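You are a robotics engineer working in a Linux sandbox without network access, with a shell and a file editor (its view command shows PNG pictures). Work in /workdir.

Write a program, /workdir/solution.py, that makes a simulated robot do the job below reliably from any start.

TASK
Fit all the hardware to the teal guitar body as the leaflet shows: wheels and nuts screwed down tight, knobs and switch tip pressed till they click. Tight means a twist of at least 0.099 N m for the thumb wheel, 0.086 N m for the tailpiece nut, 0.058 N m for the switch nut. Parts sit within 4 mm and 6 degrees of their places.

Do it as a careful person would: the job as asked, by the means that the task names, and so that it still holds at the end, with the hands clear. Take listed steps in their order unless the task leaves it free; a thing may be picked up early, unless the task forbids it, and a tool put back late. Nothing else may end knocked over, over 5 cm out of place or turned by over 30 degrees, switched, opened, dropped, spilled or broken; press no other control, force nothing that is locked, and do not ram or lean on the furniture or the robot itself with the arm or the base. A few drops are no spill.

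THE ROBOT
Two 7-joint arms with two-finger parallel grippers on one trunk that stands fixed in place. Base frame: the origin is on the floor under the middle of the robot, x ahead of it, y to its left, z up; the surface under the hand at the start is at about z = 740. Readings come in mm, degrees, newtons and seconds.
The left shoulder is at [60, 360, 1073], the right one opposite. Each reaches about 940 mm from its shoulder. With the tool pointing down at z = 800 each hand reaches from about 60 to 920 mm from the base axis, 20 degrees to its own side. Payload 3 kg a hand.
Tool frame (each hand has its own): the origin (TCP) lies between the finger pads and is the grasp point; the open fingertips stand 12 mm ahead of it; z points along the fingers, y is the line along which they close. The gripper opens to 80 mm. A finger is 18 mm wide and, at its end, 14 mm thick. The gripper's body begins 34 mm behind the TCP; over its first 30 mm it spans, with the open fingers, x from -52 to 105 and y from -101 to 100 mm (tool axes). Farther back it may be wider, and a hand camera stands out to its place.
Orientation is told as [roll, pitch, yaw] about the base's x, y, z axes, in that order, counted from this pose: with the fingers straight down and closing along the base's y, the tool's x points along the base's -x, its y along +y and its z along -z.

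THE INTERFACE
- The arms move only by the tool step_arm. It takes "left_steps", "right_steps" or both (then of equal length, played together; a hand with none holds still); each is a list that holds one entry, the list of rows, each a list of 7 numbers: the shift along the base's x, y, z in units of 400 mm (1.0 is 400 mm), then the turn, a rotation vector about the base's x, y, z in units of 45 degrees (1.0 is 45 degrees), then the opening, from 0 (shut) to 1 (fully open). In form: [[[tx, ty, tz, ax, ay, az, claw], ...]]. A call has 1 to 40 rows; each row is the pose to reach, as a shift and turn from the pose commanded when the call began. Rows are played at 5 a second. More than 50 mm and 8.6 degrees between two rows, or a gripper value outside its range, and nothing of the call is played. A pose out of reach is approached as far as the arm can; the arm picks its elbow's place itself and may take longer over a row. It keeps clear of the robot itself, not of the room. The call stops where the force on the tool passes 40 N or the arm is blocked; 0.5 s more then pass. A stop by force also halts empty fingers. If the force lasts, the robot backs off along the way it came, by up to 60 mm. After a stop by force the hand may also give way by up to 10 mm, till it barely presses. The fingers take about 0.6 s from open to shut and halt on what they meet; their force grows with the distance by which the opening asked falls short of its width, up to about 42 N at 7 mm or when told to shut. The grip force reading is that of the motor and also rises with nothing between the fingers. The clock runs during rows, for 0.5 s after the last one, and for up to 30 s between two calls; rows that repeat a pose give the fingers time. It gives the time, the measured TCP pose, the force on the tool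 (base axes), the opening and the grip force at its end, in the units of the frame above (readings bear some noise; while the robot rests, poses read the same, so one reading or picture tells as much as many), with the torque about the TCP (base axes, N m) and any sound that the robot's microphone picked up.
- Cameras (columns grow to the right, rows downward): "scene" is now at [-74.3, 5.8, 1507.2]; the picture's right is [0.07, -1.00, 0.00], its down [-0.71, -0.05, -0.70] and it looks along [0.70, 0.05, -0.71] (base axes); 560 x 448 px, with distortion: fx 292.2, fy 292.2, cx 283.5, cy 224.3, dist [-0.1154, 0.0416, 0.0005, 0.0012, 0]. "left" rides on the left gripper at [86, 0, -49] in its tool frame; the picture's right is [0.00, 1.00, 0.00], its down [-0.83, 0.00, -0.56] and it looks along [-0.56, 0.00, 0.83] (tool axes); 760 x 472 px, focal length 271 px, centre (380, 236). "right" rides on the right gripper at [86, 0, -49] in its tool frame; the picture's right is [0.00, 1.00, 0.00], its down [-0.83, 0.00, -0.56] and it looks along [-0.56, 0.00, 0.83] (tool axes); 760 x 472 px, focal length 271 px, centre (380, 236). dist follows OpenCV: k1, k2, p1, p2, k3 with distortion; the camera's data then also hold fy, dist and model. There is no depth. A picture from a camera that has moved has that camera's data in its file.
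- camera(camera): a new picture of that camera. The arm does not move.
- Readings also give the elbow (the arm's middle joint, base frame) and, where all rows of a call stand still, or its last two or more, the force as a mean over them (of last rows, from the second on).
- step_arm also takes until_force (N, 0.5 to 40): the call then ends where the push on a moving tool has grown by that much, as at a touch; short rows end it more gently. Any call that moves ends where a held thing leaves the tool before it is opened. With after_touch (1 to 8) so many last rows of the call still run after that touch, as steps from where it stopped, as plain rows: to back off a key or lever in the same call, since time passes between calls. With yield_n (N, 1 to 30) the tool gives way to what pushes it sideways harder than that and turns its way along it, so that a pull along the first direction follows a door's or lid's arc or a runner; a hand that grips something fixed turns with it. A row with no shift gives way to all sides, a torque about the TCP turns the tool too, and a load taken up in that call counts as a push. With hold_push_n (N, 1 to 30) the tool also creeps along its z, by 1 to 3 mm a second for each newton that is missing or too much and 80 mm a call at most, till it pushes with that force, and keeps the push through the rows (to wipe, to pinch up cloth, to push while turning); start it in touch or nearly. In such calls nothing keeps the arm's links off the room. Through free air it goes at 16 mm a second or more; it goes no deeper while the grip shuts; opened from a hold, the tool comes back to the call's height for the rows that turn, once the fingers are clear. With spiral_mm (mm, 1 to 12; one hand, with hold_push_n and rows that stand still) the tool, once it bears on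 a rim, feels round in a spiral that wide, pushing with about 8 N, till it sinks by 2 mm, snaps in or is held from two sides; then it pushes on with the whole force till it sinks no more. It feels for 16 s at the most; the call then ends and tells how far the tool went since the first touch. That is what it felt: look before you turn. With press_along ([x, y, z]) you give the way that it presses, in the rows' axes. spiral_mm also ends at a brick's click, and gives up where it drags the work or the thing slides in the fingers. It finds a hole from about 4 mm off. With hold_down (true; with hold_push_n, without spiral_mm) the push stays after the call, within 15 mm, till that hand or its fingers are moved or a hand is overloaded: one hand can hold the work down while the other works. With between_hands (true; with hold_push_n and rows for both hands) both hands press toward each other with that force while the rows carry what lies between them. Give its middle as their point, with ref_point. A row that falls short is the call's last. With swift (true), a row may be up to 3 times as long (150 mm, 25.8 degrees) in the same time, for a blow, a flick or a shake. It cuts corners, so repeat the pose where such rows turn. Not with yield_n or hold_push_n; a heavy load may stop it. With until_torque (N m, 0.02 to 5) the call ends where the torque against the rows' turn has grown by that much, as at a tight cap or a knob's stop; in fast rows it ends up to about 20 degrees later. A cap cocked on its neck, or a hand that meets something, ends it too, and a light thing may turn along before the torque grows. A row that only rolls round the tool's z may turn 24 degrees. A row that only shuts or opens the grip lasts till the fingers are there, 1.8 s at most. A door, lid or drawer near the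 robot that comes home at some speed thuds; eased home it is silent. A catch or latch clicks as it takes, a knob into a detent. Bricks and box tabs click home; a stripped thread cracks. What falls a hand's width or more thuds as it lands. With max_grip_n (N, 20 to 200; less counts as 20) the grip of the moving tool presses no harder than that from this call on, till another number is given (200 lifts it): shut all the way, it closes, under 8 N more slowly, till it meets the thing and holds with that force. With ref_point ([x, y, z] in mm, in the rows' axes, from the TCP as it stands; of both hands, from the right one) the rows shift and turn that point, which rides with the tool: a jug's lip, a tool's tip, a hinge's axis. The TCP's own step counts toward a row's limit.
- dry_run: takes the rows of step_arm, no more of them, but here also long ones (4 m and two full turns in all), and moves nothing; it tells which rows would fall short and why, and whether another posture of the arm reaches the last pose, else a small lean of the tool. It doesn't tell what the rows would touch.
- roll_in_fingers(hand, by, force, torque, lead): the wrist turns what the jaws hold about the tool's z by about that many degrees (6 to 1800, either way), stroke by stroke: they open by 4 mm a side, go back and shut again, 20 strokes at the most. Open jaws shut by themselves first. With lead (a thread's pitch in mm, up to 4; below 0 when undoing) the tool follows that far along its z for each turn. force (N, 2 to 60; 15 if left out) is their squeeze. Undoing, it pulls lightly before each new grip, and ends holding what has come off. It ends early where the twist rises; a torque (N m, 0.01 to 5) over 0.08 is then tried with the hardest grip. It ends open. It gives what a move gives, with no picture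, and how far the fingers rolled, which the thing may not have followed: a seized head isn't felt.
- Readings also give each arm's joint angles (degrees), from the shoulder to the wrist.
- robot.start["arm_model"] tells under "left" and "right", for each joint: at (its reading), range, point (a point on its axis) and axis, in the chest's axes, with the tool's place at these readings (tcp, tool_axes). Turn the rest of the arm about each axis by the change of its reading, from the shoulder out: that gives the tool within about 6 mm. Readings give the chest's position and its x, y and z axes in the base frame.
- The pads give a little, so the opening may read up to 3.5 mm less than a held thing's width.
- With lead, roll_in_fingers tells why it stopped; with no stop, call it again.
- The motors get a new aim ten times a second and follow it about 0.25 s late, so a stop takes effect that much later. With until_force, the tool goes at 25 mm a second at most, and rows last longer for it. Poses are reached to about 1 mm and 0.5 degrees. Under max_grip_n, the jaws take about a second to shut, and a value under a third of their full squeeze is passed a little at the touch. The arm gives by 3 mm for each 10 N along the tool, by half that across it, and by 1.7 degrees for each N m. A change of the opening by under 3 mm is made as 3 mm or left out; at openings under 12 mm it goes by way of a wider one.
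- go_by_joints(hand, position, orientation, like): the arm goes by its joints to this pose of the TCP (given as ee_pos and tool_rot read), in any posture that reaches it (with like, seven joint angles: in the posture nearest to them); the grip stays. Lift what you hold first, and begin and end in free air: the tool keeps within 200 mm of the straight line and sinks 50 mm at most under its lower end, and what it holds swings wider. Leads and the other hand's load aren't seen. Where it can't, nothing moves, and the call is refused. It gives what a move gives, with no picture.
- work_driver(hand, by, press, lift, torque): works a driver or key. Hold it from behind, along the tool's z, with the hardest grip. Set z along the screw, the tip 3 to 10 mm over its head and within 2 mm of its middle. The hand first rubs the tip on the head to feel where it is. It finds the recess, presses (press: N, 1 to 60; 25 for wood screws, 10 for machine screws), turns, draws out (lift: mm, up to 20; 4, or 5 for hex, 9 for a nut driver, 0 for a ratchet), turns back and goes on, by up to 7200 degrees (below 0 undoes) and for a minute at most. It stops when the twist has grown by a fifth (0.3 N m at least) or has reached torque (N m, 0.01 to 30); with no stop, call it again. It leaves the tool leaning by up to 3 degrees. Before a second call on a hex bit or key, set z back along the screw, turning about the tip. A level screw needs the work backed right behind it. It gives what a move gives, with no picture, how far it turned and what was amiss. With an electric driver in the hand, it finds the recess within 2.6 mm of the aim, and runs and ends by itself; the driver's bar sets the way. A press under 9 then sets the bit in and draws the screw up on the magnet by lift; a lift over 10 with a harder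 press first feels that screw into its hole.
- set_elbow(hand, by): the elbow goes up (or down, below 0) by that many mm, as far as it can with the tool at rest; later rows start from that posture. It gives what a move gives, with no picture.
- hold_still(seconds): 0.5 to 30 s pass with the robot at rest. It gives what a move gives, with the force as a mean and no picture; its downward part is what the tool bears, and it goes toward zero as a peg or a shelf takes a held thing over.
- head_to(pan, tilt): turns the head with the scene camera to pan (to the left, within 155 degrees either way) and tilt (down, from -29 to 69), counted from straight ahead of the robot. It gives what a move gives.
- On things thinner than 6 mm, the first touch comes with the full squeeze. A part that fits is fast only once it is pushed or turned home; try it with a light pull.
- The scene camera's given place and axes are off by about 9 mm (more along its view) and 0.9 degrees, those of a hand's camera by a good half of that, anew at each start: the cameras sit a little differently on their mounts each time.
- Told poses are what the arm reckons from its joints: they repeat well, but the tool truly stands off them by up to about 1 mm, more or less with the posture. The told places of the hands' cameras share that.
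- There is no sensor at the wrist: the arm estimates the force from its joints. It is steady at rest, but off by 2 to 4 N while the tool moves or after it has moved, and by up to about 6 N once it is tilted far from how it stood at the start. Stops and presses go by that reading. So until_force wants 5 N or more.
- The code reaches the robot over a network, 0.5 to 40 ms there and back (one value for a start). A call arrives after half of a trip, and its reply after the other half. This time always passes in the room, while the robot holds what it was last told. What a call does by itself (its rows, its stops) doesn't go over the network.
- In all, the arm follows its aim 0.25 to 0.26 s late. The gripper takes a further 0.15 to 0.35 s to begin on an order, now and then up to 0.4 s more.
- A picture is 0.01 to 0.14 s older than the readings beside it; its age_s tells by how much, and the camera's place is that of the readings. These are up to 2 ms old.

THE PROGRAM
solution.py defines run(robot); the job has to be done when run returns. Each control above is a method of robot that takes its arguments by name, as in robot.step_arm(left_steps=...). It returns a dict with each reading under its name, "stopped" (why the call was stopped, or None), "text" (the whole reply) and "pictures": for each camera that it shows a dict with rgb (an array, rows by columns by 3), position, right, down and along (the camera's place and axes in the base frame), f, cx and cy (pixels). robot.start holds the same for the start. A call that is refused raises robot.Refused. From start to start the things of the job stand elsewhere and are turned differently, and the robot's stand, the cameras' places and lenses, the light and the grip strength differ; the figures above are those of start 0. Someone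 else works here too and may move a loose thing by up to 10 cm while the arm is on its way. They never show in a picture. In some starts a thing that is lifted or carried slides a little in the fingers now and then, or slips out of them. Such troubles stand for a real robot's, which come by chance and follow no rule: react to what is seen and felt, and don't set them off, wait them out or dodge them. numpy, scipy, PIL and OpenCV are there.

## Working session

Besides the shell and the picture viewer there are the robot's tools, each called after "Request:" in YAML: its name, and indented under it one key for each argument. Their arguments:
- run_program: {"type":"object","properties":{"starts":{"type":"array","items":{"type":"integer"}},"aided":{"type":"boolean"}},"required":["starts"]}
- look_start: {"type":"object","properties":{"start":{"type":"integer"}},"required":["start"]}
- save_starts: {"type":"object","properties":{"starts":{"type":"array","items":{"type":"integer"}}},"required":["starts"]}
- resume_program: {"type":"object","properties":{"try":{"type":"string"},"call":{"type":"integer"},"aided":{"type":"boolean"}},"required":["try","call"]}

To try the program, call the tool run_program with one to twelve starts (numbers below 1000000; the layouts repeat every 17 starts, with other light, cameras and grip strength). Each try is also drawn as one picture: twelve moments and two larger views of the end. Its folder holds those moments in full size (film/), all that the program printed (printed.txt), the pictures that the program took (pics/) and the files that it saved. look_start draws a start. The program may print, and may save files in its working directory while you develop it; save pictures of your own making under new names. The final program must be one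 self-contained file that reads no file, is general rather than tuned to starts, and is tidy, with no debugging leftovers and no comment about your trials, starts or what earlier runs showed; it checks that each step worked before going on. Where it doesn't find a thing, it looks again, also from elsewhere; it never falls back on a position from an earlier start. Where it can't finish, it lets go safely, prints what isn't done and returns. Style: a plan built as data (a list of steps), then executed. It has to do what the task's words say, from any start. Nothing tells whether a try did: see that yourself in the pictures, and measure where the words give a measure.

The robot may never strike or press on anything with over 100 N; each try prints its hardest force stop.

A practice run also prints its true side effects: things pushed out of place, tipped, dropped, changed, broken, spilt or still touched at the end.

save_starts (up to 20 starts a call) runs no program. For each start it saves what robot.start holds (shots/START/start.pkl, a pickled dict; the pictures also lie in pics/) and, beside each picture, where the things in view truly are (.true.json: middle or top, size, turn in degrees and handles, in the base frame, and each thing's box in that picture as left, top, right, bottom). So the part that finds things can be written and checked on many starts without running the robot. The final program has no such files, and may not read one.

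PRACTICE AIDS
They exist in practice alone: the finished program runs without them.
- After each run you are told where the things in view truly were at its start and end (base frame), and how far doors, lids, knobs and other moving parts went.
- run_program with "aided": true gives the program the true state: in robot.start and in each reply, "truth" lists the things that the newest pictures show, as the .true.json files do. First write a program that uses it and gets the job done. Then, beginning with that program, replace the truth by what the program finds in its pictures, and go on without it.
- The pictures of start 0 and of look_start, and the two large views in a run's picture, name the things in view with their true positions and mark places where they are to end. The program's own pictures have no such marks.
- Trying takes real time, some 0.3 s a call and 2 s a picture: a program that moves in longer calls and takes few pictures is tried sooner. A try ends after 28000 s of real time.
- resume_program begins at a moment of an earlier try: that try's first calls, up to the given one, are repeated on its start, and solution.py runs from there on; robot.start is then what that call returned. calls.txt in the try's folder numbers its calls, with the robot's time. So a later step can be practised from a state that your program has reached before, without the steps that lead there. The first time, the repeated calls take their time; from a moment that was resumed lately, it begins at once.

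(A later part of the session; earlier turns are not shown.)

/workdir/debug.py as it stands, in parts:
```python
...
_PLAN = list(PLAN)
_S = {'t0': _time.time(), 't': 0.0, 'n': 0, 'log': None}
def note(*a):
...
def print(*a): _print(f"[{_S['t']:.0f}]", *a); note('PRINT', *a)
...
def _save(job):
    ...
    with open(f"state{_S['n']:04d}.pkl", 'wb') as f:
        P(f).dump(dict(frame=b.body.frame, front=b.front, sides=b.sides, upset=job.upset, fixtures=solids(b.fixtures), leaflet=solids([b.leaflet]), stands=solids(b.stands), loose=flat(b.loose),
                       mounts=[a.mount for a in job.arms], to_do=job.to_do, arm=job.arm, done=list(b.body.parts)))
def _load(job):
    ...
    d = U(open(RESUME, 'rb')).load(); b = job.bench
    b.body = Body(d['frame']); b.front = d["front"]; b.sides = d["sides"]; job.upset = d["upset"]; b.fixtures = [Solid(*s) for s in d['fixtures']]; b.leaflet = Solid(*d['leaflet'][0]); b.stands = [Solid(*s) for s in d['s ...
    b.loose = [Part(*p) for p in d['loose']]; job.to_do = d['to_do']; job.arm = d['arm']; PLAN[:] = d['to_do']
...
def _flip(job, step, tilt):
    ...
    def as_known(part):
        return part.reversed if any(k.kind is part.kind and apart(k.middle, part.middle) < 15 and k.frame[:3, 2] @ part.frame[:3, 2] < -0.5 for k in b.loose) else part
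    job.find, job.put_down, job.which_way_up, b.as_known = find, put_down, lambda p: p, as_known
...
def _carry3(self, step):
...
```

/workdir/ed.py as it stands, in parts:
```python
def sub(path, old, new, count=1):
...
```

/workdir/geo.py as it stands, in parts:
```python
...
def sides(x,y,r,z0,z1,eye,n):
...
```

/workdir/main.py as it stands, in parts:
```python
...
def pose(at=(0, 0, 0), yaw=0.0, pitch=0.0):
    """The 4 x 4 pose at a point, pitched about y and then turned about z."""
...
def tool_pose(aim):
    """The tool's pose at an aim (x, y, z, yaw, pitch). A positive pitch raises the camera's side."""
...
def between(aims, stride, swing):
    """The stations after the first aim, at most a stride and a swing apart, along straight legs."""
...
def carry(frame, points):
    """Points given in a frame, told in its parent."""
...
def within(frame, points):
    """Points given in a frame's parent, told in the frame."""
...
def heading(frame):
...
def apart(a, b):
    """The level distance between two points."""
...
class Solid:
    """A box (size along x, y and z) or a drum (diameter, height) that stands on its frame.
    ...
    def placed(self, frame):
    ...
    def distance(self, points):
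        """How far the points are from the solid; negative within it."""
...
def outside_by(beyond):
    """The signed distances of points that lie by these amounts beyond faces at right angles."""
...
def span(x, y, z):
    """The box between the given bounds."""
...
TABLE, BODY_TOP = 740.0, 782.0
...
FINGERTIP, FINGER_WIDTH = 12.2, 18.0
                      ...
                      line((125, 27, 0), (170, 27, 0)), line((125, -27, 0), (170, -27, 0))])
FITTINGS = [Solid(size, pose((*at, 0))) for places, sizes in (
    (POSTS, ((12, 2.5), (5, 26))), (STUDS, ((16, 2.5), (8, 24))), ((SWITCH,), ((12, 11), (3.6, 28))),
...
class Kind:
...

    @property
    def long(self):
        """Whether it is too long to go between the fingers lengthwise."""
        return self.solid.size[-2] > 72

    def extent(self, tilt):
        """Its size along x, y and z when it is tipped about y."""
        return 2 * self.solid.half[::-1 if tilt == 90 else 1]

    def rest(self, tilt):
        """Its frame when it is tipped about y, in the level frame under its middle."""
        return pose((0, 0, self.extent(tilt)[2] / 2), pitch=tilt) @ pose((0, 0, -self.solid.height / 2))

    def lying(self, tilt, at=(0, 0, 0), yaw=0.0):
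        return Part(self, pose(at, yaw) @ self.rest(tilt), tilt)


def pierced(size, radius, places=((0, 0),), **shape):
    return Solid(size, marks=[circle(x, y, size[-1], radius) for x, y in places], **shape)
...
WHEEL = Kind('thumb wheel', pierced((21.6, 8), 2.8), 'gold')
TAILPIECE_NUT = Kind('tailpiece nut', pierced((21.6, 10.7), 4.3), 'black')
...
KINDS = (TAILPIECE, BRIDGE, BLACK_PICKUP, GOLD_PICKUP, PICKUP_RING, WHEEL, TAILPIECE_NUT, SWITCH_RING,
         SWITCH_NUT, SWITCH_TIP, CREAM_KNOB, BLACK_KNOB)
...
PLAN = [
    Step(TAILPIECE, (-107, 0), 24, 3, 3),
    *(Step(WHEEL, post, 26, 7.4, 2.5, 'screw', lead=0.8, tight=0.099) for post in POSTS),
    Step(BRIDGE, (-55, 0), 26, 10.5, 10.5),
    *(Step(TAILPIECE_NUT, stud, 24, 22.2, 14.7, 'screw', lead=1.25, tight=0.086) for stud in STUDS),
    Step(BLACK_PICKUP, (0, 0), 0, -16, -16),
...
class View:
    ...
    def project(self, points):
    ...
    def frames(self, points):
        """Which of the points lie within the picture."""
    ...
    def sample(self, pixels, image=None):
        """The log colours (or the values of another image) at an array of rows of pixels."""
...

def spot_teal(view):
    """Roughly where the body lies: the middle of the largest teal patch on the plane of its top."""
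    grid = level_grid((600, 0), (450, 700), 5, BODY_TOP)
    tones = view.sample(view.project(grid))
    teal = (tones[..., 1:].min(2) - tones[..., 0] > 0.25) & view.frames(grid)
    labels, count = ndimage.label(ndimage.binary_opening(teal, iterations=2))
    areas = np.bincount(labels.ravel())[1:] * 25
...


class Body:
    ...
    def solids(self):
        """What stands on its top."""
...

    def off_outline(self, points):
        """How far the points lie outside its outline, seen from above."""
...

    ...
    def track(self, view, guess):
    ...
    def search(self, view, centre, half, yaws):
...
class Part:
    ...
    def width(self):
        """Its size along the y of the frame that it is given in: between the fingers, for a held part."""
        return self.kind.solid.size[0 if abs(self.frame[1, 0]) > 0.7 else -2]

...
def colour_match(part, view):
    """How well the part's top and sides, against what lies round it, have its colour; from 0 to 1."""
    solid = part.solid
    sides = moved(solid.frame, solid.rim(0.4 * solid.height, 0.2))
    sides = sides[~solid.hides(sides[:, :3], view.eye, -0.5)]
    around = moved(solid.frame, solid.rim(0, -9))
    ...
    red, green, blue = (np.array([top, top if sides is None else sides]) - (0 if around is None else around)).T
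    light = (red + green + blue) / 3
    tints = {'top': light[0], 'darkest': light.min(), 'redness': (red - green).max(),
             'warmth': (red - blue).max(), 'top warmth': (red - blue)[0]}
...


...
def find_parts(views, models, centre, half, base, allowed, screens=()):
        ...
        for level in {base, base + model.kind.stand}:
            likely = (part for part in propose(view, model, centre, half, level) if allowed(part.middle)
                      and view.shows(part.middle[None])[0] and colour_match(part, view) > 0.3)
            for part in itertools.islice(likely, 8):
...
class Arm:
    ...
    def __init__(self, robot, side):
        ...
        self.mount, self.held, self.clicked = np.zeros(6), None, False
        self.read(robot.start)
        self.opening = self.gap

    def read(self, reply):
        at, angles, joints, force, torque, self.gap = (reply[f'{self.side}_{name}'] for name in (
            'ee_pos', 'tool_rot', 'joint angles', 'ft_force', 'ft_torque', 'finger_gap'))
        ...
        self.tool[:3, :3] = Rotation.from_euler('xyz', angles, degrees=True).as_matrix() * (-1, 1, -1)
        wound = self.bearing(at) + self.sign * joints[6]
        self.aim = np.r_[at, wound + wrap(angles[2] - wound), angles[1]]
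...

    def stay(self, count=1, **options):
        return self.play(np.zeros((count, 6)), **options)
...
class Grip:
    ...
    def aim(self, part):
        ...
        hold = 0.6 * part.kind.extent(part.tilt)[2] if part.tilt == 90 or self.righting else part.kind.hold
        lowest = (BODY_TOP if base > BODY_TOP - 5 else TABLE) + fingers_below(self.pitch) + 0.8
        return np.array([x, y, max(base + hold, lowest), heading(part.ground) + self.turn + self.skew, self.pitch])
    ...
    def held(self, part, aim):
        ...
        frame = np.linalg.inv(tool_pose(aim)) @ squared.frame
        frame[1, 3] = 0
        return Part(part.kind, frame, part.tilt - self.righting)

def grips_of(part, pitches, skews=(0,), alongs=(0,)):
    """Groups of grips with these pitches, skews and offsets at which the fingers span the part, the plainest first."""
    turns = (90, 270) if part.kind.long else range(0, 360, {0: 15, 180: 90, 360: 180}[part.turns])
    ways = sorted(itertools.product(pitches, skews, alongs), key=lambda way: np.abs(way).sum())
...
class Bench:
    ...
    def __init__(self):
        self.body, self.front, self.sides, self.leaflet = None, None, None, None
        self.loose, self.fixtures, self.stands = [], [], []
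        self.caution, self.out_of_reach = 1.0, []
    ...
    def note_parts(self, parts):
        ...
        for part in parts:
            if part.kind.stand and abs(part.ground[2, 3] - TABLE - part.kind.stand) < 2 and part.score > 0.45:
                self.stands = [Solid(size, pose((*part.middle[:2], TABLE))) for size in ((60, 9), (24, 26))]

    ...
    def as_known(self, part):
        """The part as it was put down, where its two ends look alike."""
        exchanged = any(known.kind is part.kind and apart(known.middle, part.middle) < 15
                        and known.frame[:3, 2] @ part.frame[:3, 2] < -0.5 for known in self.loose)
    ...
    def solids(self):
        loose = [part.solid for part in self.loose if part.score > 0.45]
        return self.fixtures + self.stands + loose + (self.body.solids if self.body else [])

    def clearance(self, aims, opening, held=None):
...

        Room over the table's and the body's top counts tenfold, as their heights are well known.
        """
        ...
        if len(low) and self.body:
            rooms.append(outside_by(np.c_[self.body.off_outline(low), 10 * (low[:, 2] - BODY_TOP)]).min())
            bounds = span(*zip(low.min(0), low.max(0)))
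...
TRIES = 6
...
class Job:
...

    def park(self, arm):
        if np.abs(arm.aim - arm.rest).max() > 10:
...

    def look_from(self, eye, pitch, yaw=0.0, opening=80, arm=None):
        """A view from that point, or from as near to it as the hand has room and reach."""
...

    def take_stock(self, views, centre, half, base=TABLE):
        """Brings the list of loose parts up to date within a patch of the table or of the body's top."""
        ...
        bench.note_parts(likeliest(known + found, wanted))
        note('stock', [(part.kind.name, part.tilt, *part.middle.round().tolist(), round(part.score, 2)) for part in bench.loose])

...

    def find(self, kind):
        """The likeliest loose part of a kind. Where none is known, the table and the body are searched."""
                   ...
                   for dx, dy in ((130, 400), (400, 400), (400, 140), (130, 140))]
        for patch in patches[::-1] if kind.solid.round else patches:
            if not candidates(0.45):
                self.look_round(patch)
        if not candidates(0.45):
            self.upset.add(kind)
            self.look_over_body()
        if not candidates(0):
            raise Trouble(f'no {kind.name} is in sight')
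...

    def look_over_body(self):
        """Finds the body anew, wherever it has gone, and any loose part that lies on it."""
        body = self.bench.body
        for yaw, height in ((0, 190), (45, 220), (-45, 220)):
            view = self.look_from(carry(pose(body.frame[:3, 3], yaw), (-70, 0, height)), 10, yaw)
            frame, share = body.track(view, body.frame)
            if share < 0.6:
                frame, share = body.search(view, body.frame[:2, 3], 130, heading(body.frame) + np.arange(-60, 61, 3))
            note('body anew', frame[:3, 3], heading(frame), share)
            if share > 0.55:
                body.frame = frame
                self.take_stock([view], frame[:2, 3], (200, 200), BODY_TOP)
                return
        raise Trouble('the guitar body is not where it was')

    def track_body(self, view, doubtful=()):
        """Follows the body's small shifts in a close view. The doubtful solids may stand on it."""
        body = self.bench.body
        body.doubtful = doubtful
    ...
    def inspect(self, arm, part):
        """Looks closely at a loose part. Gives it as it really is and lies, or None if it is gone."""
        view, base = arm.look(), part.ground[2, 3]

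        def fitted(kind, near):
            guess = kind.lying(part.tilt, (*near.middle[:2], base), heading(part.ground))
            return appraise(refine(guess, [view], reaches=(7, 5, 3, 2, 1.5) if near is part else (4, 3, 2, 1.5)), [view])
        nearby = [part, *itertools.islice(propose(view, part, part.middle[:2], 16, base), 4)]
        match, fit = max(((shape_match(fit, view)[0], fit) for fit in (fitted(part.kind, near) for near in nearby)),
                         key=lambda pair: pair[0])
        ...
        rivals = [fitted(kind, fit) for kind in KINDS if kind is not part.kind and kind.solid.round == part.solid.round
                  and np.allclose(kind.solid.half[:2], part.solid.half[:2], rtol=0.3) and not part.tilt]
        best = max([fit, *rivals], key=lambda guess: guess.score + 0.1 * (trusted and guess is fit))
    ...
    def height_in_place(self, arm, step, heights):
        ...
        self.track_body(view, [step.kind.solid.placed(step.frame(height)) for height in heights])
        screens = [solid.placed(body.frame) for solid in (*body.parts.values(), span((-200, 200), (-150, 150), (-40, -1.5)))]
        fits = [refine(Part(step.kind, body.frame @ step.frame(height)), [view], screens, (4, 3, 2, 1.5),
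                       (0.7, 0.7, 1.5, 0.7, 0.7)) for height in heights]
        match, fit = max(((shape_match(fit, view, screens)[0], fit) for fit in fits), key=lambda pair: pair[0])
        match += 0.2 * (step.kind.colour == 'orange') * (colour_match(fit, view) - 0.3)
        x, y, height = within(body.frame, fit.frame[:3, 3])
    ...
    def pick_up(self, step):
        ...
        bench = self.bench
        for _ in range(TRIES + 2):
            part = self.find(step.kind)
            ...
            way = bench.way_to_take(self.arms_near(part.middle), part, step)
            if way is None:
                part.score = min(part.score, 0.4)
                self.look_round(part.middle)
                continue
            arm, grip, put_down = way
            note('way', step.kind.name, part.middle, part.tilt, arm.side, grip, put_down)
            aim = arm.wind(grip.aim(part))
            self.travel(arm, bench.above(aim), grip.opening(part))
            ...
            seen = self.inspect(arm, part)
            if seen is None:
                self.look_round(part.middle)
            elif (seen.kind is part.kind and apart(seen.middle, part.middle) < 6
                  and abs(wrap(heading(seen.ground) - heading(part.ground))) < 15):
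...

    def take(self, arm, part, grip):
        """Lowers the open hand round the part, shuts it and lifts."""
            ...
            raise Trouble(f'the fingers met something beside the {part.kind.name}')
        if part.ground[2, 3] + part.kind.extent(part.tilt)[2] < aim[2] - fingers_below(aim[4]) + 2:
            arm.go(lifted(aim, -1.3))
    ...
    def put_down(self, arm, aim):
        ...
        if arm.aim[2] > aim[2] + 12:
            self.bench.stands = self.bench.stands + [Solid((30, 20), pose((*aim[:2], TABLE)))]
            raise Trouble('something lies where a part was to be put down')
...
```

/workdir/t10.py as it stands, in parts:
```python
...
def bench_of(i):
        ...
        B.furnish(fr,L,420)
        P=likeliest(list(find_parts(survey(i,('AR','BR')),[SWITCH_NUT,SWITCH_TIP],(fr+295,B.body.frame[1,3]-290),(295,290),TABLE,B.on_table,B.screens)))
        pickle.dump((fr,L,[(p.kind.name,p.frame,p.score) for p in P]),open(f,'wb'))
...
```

```bash
cd /workdir && cat > /tmp/e.py <<'E'
from ed import *
sub('20','''FITTINGS = [''','''POCKETS = [span((-20, 20), (-36, 36), (-16, 40)), span((62, 102), (-36, 36), (-16, 40)), span((125, 191), (-27, 27), (-22, 40))]
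BULK = [span(x, y, (TABLE - BODY_TOP, -1.5)) for x, y in (
    ((-180, -20), (-120, 115)), ((20, 62), (-36, 36)), ((102, 125), (-36, 36)), ((-20, 160), (36, 105)), ((-20, 160), (-105, -36)))]
FITTINGS = [''')
sub('40','''def spot_teal(view):''','''def is_teal(tones):
    return tones[..., 1:].min(-1) - tones[..., 0] > 0.25


def spot_teal(view):''')
sub('40','''    tones = view.sample(view.project(grid))
    teal = (tones[..., 1:].min(2) - tones[..., 0] > 0.25) & view.frames(grid)
''','''    teal = is_teal(view.sample(view.project(grid))) & view.frames(grid)
''')
sub('40','''    def off_outline(self, points):''','''    @property
    def bulk(self):
        return [solid.placed(self.frame) for solid in BULK]

    def pocket_at(self, point):
        """The pocket that the point lies in or over, or None."""
        pockets = (pocket.placed(self.frame) for pocket in POCKETS)
        return next((pocket for pocket in pockets if pocket.distance(point[None])[0] < 0), None)

    def room(self, points):
        """How far the points are from its wood. Room over its top and its pockets' floors counts tenfold."""
        rooms = [outside_by(np.c_[self.off_outline(points), 10 * (points[:, 2] - BODY_TOP)])]
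        for pocket in POCKETS:
            local = within(self.frame @ pocket.frame, points)
            rooms.append(np.c_[pocket.half[:2] - np.abs(local[:, :2]), 10 * local[:, 2]].min(1))
        return np.max(rooms, axis=0)

    def off_outline(self, points):''')
sub('45','''    @property
    def turns(self):''','''    @property
    def on_stand(self):
        return self.kind.stand and abs(self.ground[2, 3] - TABLE - self.kind.stand) < 1.2

    @property
    def on_body(self):
        return self.ground[2, 3] > TABLE + 10 and not self.on_stand

    @property
    def top(self):
        return self.ground[2, 3] + self.kind.extent(self.tilt)[2]

    @property
    def turns(self):''')
sub('45','return self.kind.solid.size[0 if abs(self.frame[1, 0]) > 0.7 else -2]','return 2 * self.kind.solid.half[np.abs(self.frame[1, :3]).argmax()]')
sub('45','''have its colour; from 0 to 1."""''','''have its colour; from 0 to 1.

    On the body, which has colours of its own, a part only has to stand out.
    """''')
sub('45','''    light = (red + green + blue) / 3
''','''    if part.on_body:
        return 0.0 if is_teal(top) else min(np.abs([red, green, blue]).max() / 0.3, 1)
    light = (red + green + blue) / 3
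''')
sub('45','if allowed(part.middle)\n','if allowed(part)\n')
sub('50','''        self.read(robot.start)
        self.opening = self.gap
''','''        self.read(robot.start)
        self.opening, self.plain_joints = self.gap, self.joints
''')
sub('50','at, angles, joints, force','at, angles, self.joints, force')
sub('50','self.sign * joints[6]','self.sign * self.joints[6]')
sub('50','''    def stay(self''','''    def unwind(self):
        """Goes to rest by the joints, in the posture that the arm began with."""
        with contextlib.suppress(self.robot.Refused):
            self.read(self.robot.go_by_joints(hand=self.side, position=self.rest[:3].tolist(), orientation=[0, 0, 0],
                                              like=list(self.plain_joints)))

    def stay(self''')
sub('60','lowest = (BODY_TOP if base > BODY_TOP - 5 else TABLE) + fingers_below','lowest = (base if part.on_body else TABLE) + fingers_below')
sub('60','''        frame[1, 3] = 0
        return Part''','''        frame[1, 3] -= within(tool_pose(aim), squared.middle)[1]
        return Part''')
sub('60','range(0, 360, {0: 15, 180: 90, 360: 180}[part.turns])','range(0, 360, 90 if part.turns else 15)')
sub('60','self.loose, self.fixtures, self.stands = [], [], []','self.loose, self.fixtures, self.stand, self.lumps = [], [], [], []')
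sub('60','''            if part.kind.stand and abs(part.ground[2, 3] - TABLE - part.kind.stand) < 2 and part.score > 0.45:
                self.stands = ''','''            if part.on_stand and part.score > 0.45:
                self.stand = ''')
sub('60','apart(known.middle, part.middle) < 15','apart(known.middle, part.middle) < 22')
between('60','    @property\n    def screens','    @property\n    def solids','''    def may_lie(self, part):
        """Whether a loose part can lie like that: on bare table, on its stand, on the body or in a pocket."""
        point, (x, y, base) = part.middle[None], part.ground[:3, 3]
        if not part.on_body:
            return (self.front < x < self.front + 590 and self.sides[0] < y < self.sides[1]
                    and self.body.off_outline(point)[0] > 4 and self.leaflet.distance(point)[0] > 2
                    and (part.on_stand or all(solid.distance(point)[0] > 0 for solid in self.stand)))
        pocket = self.body.pocket_at(point[0]) if part.solid.round else None
        return (abs(base - (pocket or self.body).frame[2, 3]) < 3 and self.body.off_outline(point)[0] < 0
                and all(solid.distance(point)[0] > 4 for solid in self.body.solids))

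''')
sub('60','self.fixtures + self.stands + loose','self.fixtures + self.stand + self.lumps + loose')
sub('60','rooms.append(outside_by(np.c_[self.body.off_outline(low), 10 * (low[:, 2] - BODY_TOP)]).min())','rooms.append(self.body.room(low).min())')
sub('60',"Room over the table's and the body's top counts tenfold, as their heights are well known.","Room over the table counts tenfold, as its height is well known.")
between('70','    def park(self','    def look_from','''    def drive(self, arm, goal, opening):
        """Takes the hand to the goal. A shoulder that has wound up is unwound first, far from the leaflet."""
        self.withdraw(arm)
        if abs(arm.joints[0]) > 120 and self.bench.front:
            note('unwind', arm.side, arm.joints)
            arm.go(np.r_[min(arm.aim[0], self.bench.front + 150), arm.aim[1], arm.rest[2], arm.aim[3:]])
            arm.unwind()
        arm.opening = arm.opening if opening is None else opening
        arm.move(*self.bench.route(arm, goal, arm.gap if opening is None else opening))

    def park(self, arm):
        if np.abs(arm.aim - arm.rest).max() > 10:
            self.drive(arm, arm.rest, None)

    def travel(self, arm, goal, opening=None):
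        """Parks the other arm and takes this hand to the goal."""
        self.park(self.arms[arm is self.arms[0]])
        self.arm = arm
        self.drive(arm, goal, opening)

''')
between('70','    def take_stock(','        note(\'stock\'','''    def take_stock(self, views, centre, half, on_body=False):
        """Brings the list of loose parts up to date within a patch of the table or of the body."""
        bench, wanted = self.bench, [step.kind for step in self.to_do]
        screens, patches = bench.body.bulk, [(centre, half, TABLE)]
        if on_body:
            floors = [carry(bench.body.frame, pocket.frame[:3, 3]) for pocket in POCKETS]
            screens, patches = screens + bench.body.solids, [(centre, half, BODY_TOP)] + [(at[:2], 36, at[2]) for at in floors]
        models = [kind.lying(tilt) for kind in KINDS if kind in wanted and (kind in self.upset or not on_body)
                  for tilt in (0, 90) if tilt == kind.tilt or kind in self.upset and kind.may_tip]
        known = [appraise(part, views, screens) if (np.abs(part.middle[:2] - centre) < half).all()
                 and part.on_body == on_body else part for part in bench.loose]
        found = [bench.as_known(part) for patch in patches for part in find_parts(views, models, *patch, bench.may_lie, screens)]
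        bench.note_parts(likeliest(known + found, wanted))
''')
sub('20','''    def extent(self, tilt):''','''    @property
    def may_tip(self):
        """Whether it can come to lie on its side, and be righted from there."""
        return not self.long and self.solid.height > 4

    def extent(self, tilt):''')
sub('70','''        for patch in patches[::-1] if kind.solid.round else patches:
            if not candidates(0.45):
                self.look_round(patch)
        if not candidates(0.45):
            self.upset.add(kind)
            self.look_over_body()
''','''        for patch in [*(patches[::-1] if kind.solid.round else patches), None]:
            if not candidates(0.45):
                self.upset.add(kind)
                self.look_over_body() if patch is None else self.look_round(patch)
''')
between('70','    def look_over_body(','    def track_body','''    def look_over_body(self):
        """Finds the body anew, wherever it has gone, and any loose part that lies on it."""
        body, views = self.bench.body, []
        for along, back, height in ((-70, 60, 180), (70, 60, 180), (0, 100, 230)):
            view = self.look_from(carry(body.frame, (along, 0, height)) - (back, 0, 0), 10)
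            frame, share = body.track(view, body.frame)
            if share < 0.6:
                frame, share = body.search(view, body.frame[:2, 3], 130, heading(body.frame) + np.arange(-60, 61, 3))
            note('body anew', frame[:3, 3], heading(frame), share)
            if share > 0.55:
                body.frame, views = frame, views + [view]
            if len(views) == 2:
                break
        if not views:
            raise Trouble('the guitar body is not where it was')
        self.take_stock(views, body.frame[:2, 3], (200, 200), on_body=True)

''')
sub('70',"        view, base = arm.look(), part.ground[2, 3]\n","        view, base = arm.look(), part.ground[2, 3]\n        screens = self.bench.body.bulk + self.bench.body.solids\n")
sub('70',"            return appraise(refine(guess, [view], reaches=(7, 5, 3, 2, 1.5) if near is part else (4, 3, 2, 1.5)), [view])",
"            reaches = (7, 5, 3, 2, 1.5) if near is part else (4, 3, 2, 1.5)\n            return appraise(refine(guess, [view], screens, reaches), [view], screens)")
sub('70',"max(((shape_match(fit, view)[0], fit) for fit in (fitted","max(((shape_match(fit, view, screens)[0], fit) for fit in (fitted")
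sub('70',"rtol=0.3) and not part.tilt]","rtol=0.3) and not (part.tilt or part.on_body)]")
sub('70',"        screens = [solid.placed(body.frame) for solid in (*body.parts.values(), span((-200, 200), (-150, 150), (-40, -1.5)))]\n","        screens = body.bulk + [solid.placed(body.frame) for solid in body.parts.values()]\n")
sub('70',"match += 0.2 * (step.kind.colour == 'orange') * (colour_match(fit, view) - 0.3)","match += 0.2 * (step.kind.colour == 'orange') * (colour_match(fit, view) - 0.3)")
sub('70','''            if way is None:
                part.score = min(part.score, 0.4)
                self.look_round(part.middle)
                continue
''','''            if way is None:
                if pocket := bench.body.pocket_at(part.middle):
                    self.draw_to_middle(part, pocket)
                part.score = min(part.score, 0.4)
                self.look_again(part)
                continue
''')
sub('70','''            if seen is None:
                self.look_round(part.middle)
''','''            if seen is None:
                self.look_again(part)
''')
sub('70','for _ in range(TRIES + 2):','for _ in range(TRIES + 4):')
sub('70','''    def find(self, kind):''','''    def look_again(self, part):
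        """Takes stock of the body or the table, wherever the part was last seen."""
        if part.on_body:
            self.look_over_body()
        else:
            self.look_round(part.middle)

    def find(self, kind):''')
sub('70','''    def take(self, arm, part, grip):''','''    def draw_to_middle(self, part, pocket):
        """Presses on a part that lies at a pocket's wall, and draws it to where the fingers can get round it."""
        offset, leeway = within(pocket.frame, part.middle)[:2], pocket.half[:2] - (15.5, 10.5)
        start = np.clip(offset, -leeway, leeway)
        start, end = (carry(pocket.frame, (*at, 0))[:2] for at in (start, np.clip(start - offset, -leeway, leeway)))
        ways = [(arm, arm.wind(np.r_[start, part.top + FINGERTIP + 4, heading(pocket.frame) + turn, 0]))
                for arm in self.arms_near(part.middle) for turn in (90, -90)]
        arm, aim = max(ways, key=lambda way: min(self.bench.approach_room(*way, 0), 0.5) - abs(way[0].winding(way[1])) / 500)
        note('drag', offset, arm.side, aim)
        self.travel(arm, self.bench.above(aim), 0)
        if arm.feel_to(aim) and not arm.feel_to(lifted(aim, -9), stride=2):
            arm.go(np.r_[end, arm.aim[2:]], stride=2, hold_push_n=10)
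        arm.go(lifted(arm.aim, 15))

    def take(self, arm, part, grip):''')
sub('70','if part.ground[2, 3] + part.kind.extent(part.tilt)[2] < aim[2]','if part.top < aim[2]')
sub('70',"self.bench.stands = self.bench.stands + [Solid((30, 20), pose((*aim[:2], TABLE)))]","self.bench.lumps.append(Solid((30, 20), pose((*aim[:2], TABLE))))")
s=open('/workdir/debug.py').read()
s=s.replace("stands=solids(b.stands)","stands=solids(b.stand)").replace("b.stands = [","b.stand = [").replace("< 15 and k.frame","< 22 and k.frame")
s+='''
DROPS = {}
_play = Arm.play
def _play2(self, rows, **o):
    """Test harness: lets go of the part in mid-carry, as a slip would."""
    if self.held and _S.get('drop') and _S.get('carrying') and len(rows) > 3:
        n = max(1, int(_S.pop('drop') * (len(rows) - 1)))
        st = [[*map(float, r), 0.0] for r in rows[:n]] + [[*map(float, r), min(1, (self.gap + 10) / 80)] for r in (list(rows) + [rows[-1]] * 4)[n:n + 4]]
        self.read(self.robot.step_arm(**{f'{self.side}_steps': [st]})); note('DROPPED', self.held.kind.name, self.aim); rows = np.zeros((4, 6))
    return _play(self, rows, **o)
Arm.play = _play2
_set_in = Job.set_in
def _set_in2(self, arm, step):
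    _S['carrying'] = True
    try: _set_in(self, arm, step)
    finally: _S['carrying'] = False
Job.set_in = _set_in2
def _carry4(self, step):
    import os, re
    global TRIES
    k, i = int(re.search(r'start(\\d+)', os.getcwd())[1]), _PLAN.index(step)
    if i not in DROPS.get(k, ()): return _carry3(self, step)
    _S['drop'] = np.random.default_rng(100 * k + i).uniform(0.15, 1); TRIES = 3
    try: _carry3(self, step)
    except Trouble as e: print('FAILED', e); self.let_go()
Job.carry_out = _carry4
'''
open('/workdir/debug.py','w').write(s)
E
python3 /tmp/e.py; ./build.sh; sed -i 's/B.on_table,B.screens/B.may_lie,B.body.bulk/' t22.py t10.py
grep -n "colour_match(fit" src/70_job.py
cat > t25.py <<'E'
from off import *
import main
LOG=[]; main.note=lambda *a:LOG.append(a)
def job(v,i):
    J=Job.__new__(Job); B=J.bench=Bench(); B.body=v.body; J.to_do=list(PLAN); J.upset=set(); fr,L,_=pickle.load(open(f'v/room{i}.pkl','rb')); y=B.body.frame[1,3]; B.furnish(fr,(y-490,y+580),L,420); return J
import t10
for run,ks,i,kinds in (('020_start10',(26,31),10,[TAILPIECE_NUT]),('020_start10',(26,31),10,KINDS)):
    Vs=[W(run,k) for k in ks]; J=job(Vs[0],i); J.upset=set(kinds); t=time.time()
    J.take_stock(Vs,J.bench.body.frame[:2,3],(200,200),True); print(time.time()-t,LOG[-1])
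p=J.bench.loose[0]; R=t10.Fake(10); arms=[Arm(R,'left'),Arm(R,'right')]
t=time.time(); print(within(J.bench.body.frame,p.middle),J.bench.way_to_take(arms,p,PLAN[5]),time.time()-t)
for x,y,tilt,yaw in ((0,0,0,0),(3,4,0,0),(0,20,0,0),(0,0,90,0),(0,0,90,45),(0,0,90,90),(158,0,0,0),(140,10,0,0),(40,0,0,0),(-55,0,0,0),(-80,20,0,0),(-80,20,90,0)):
    B=J.bench; at=carry(B.body.frame,(x,y,0)); pk=B.body.pocket_at(at); at[2]=(pk or B.body).frame[2,3]; p=WHEEL.lying(tilt,at,yaw); B.loose=[p]; t=time.time(); w=B.way_to_take(arms,p,PLAN[1]); print(x,y,tilt,yaw,w and (w[0].side,w[1],w[2]),round(time.time()-t))
E
python3 t25.py
```

```text
230:        match += 0.2 * (step.kind.colour == 'orange') * (colour_match(fit, view) - 0.3)Traceback (most recent call last):
  File "/workdir/t25.py", line 9, in <module>
    J.take_stock(Vs,J.bench.body.frame[:2,3],(200,200),True); print(time.time()-t,LOG[-1])
                                                                                  ~~~^^^^
IndexError: list index out of range
```

```bash
cd /workdir && ls && wc -l src/*.py
```

```text
build.sh
cal1.pkl
cal1.py
cal2.pkl
cal2.py
cal3.pkl
cal3.py
cal4.py
debug.py
ed.py
ex1.py
ex2.py
ex3.py
ex4.py
ex5.py
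ex6.py
ex7.py
ex8.py
fitg.py
geo.py
gfit.pkl
lg.sh
lib0.py
lib1.py
main.py
mounts.pkl
off.py
par.sh
pics
runs
sheet.py
shots
solution.py
src
src_019
start0
t1.py
t10.py
t11.py
t12.py
t13.py
t14.py
t15.py
t16.py
t2.py
t20.py
t21.py
t22.py
t23.py
t24.py
t25.py
t3.py
t4.py
t5.py
t6.py
t7.py
t8.py
t9.py
v
vlib.py
   16 src/00_head.py
  187 src/10_geometry.py
  184 src/20_model.py
  109 src/30_view.py
  166 src/40_find.py
  179 src/45_parts.py
   42 src/47_room.py
  151 src/50_arm.py
  252 src/60_bench.py
  505 src/70_job.py
 1791 total
```

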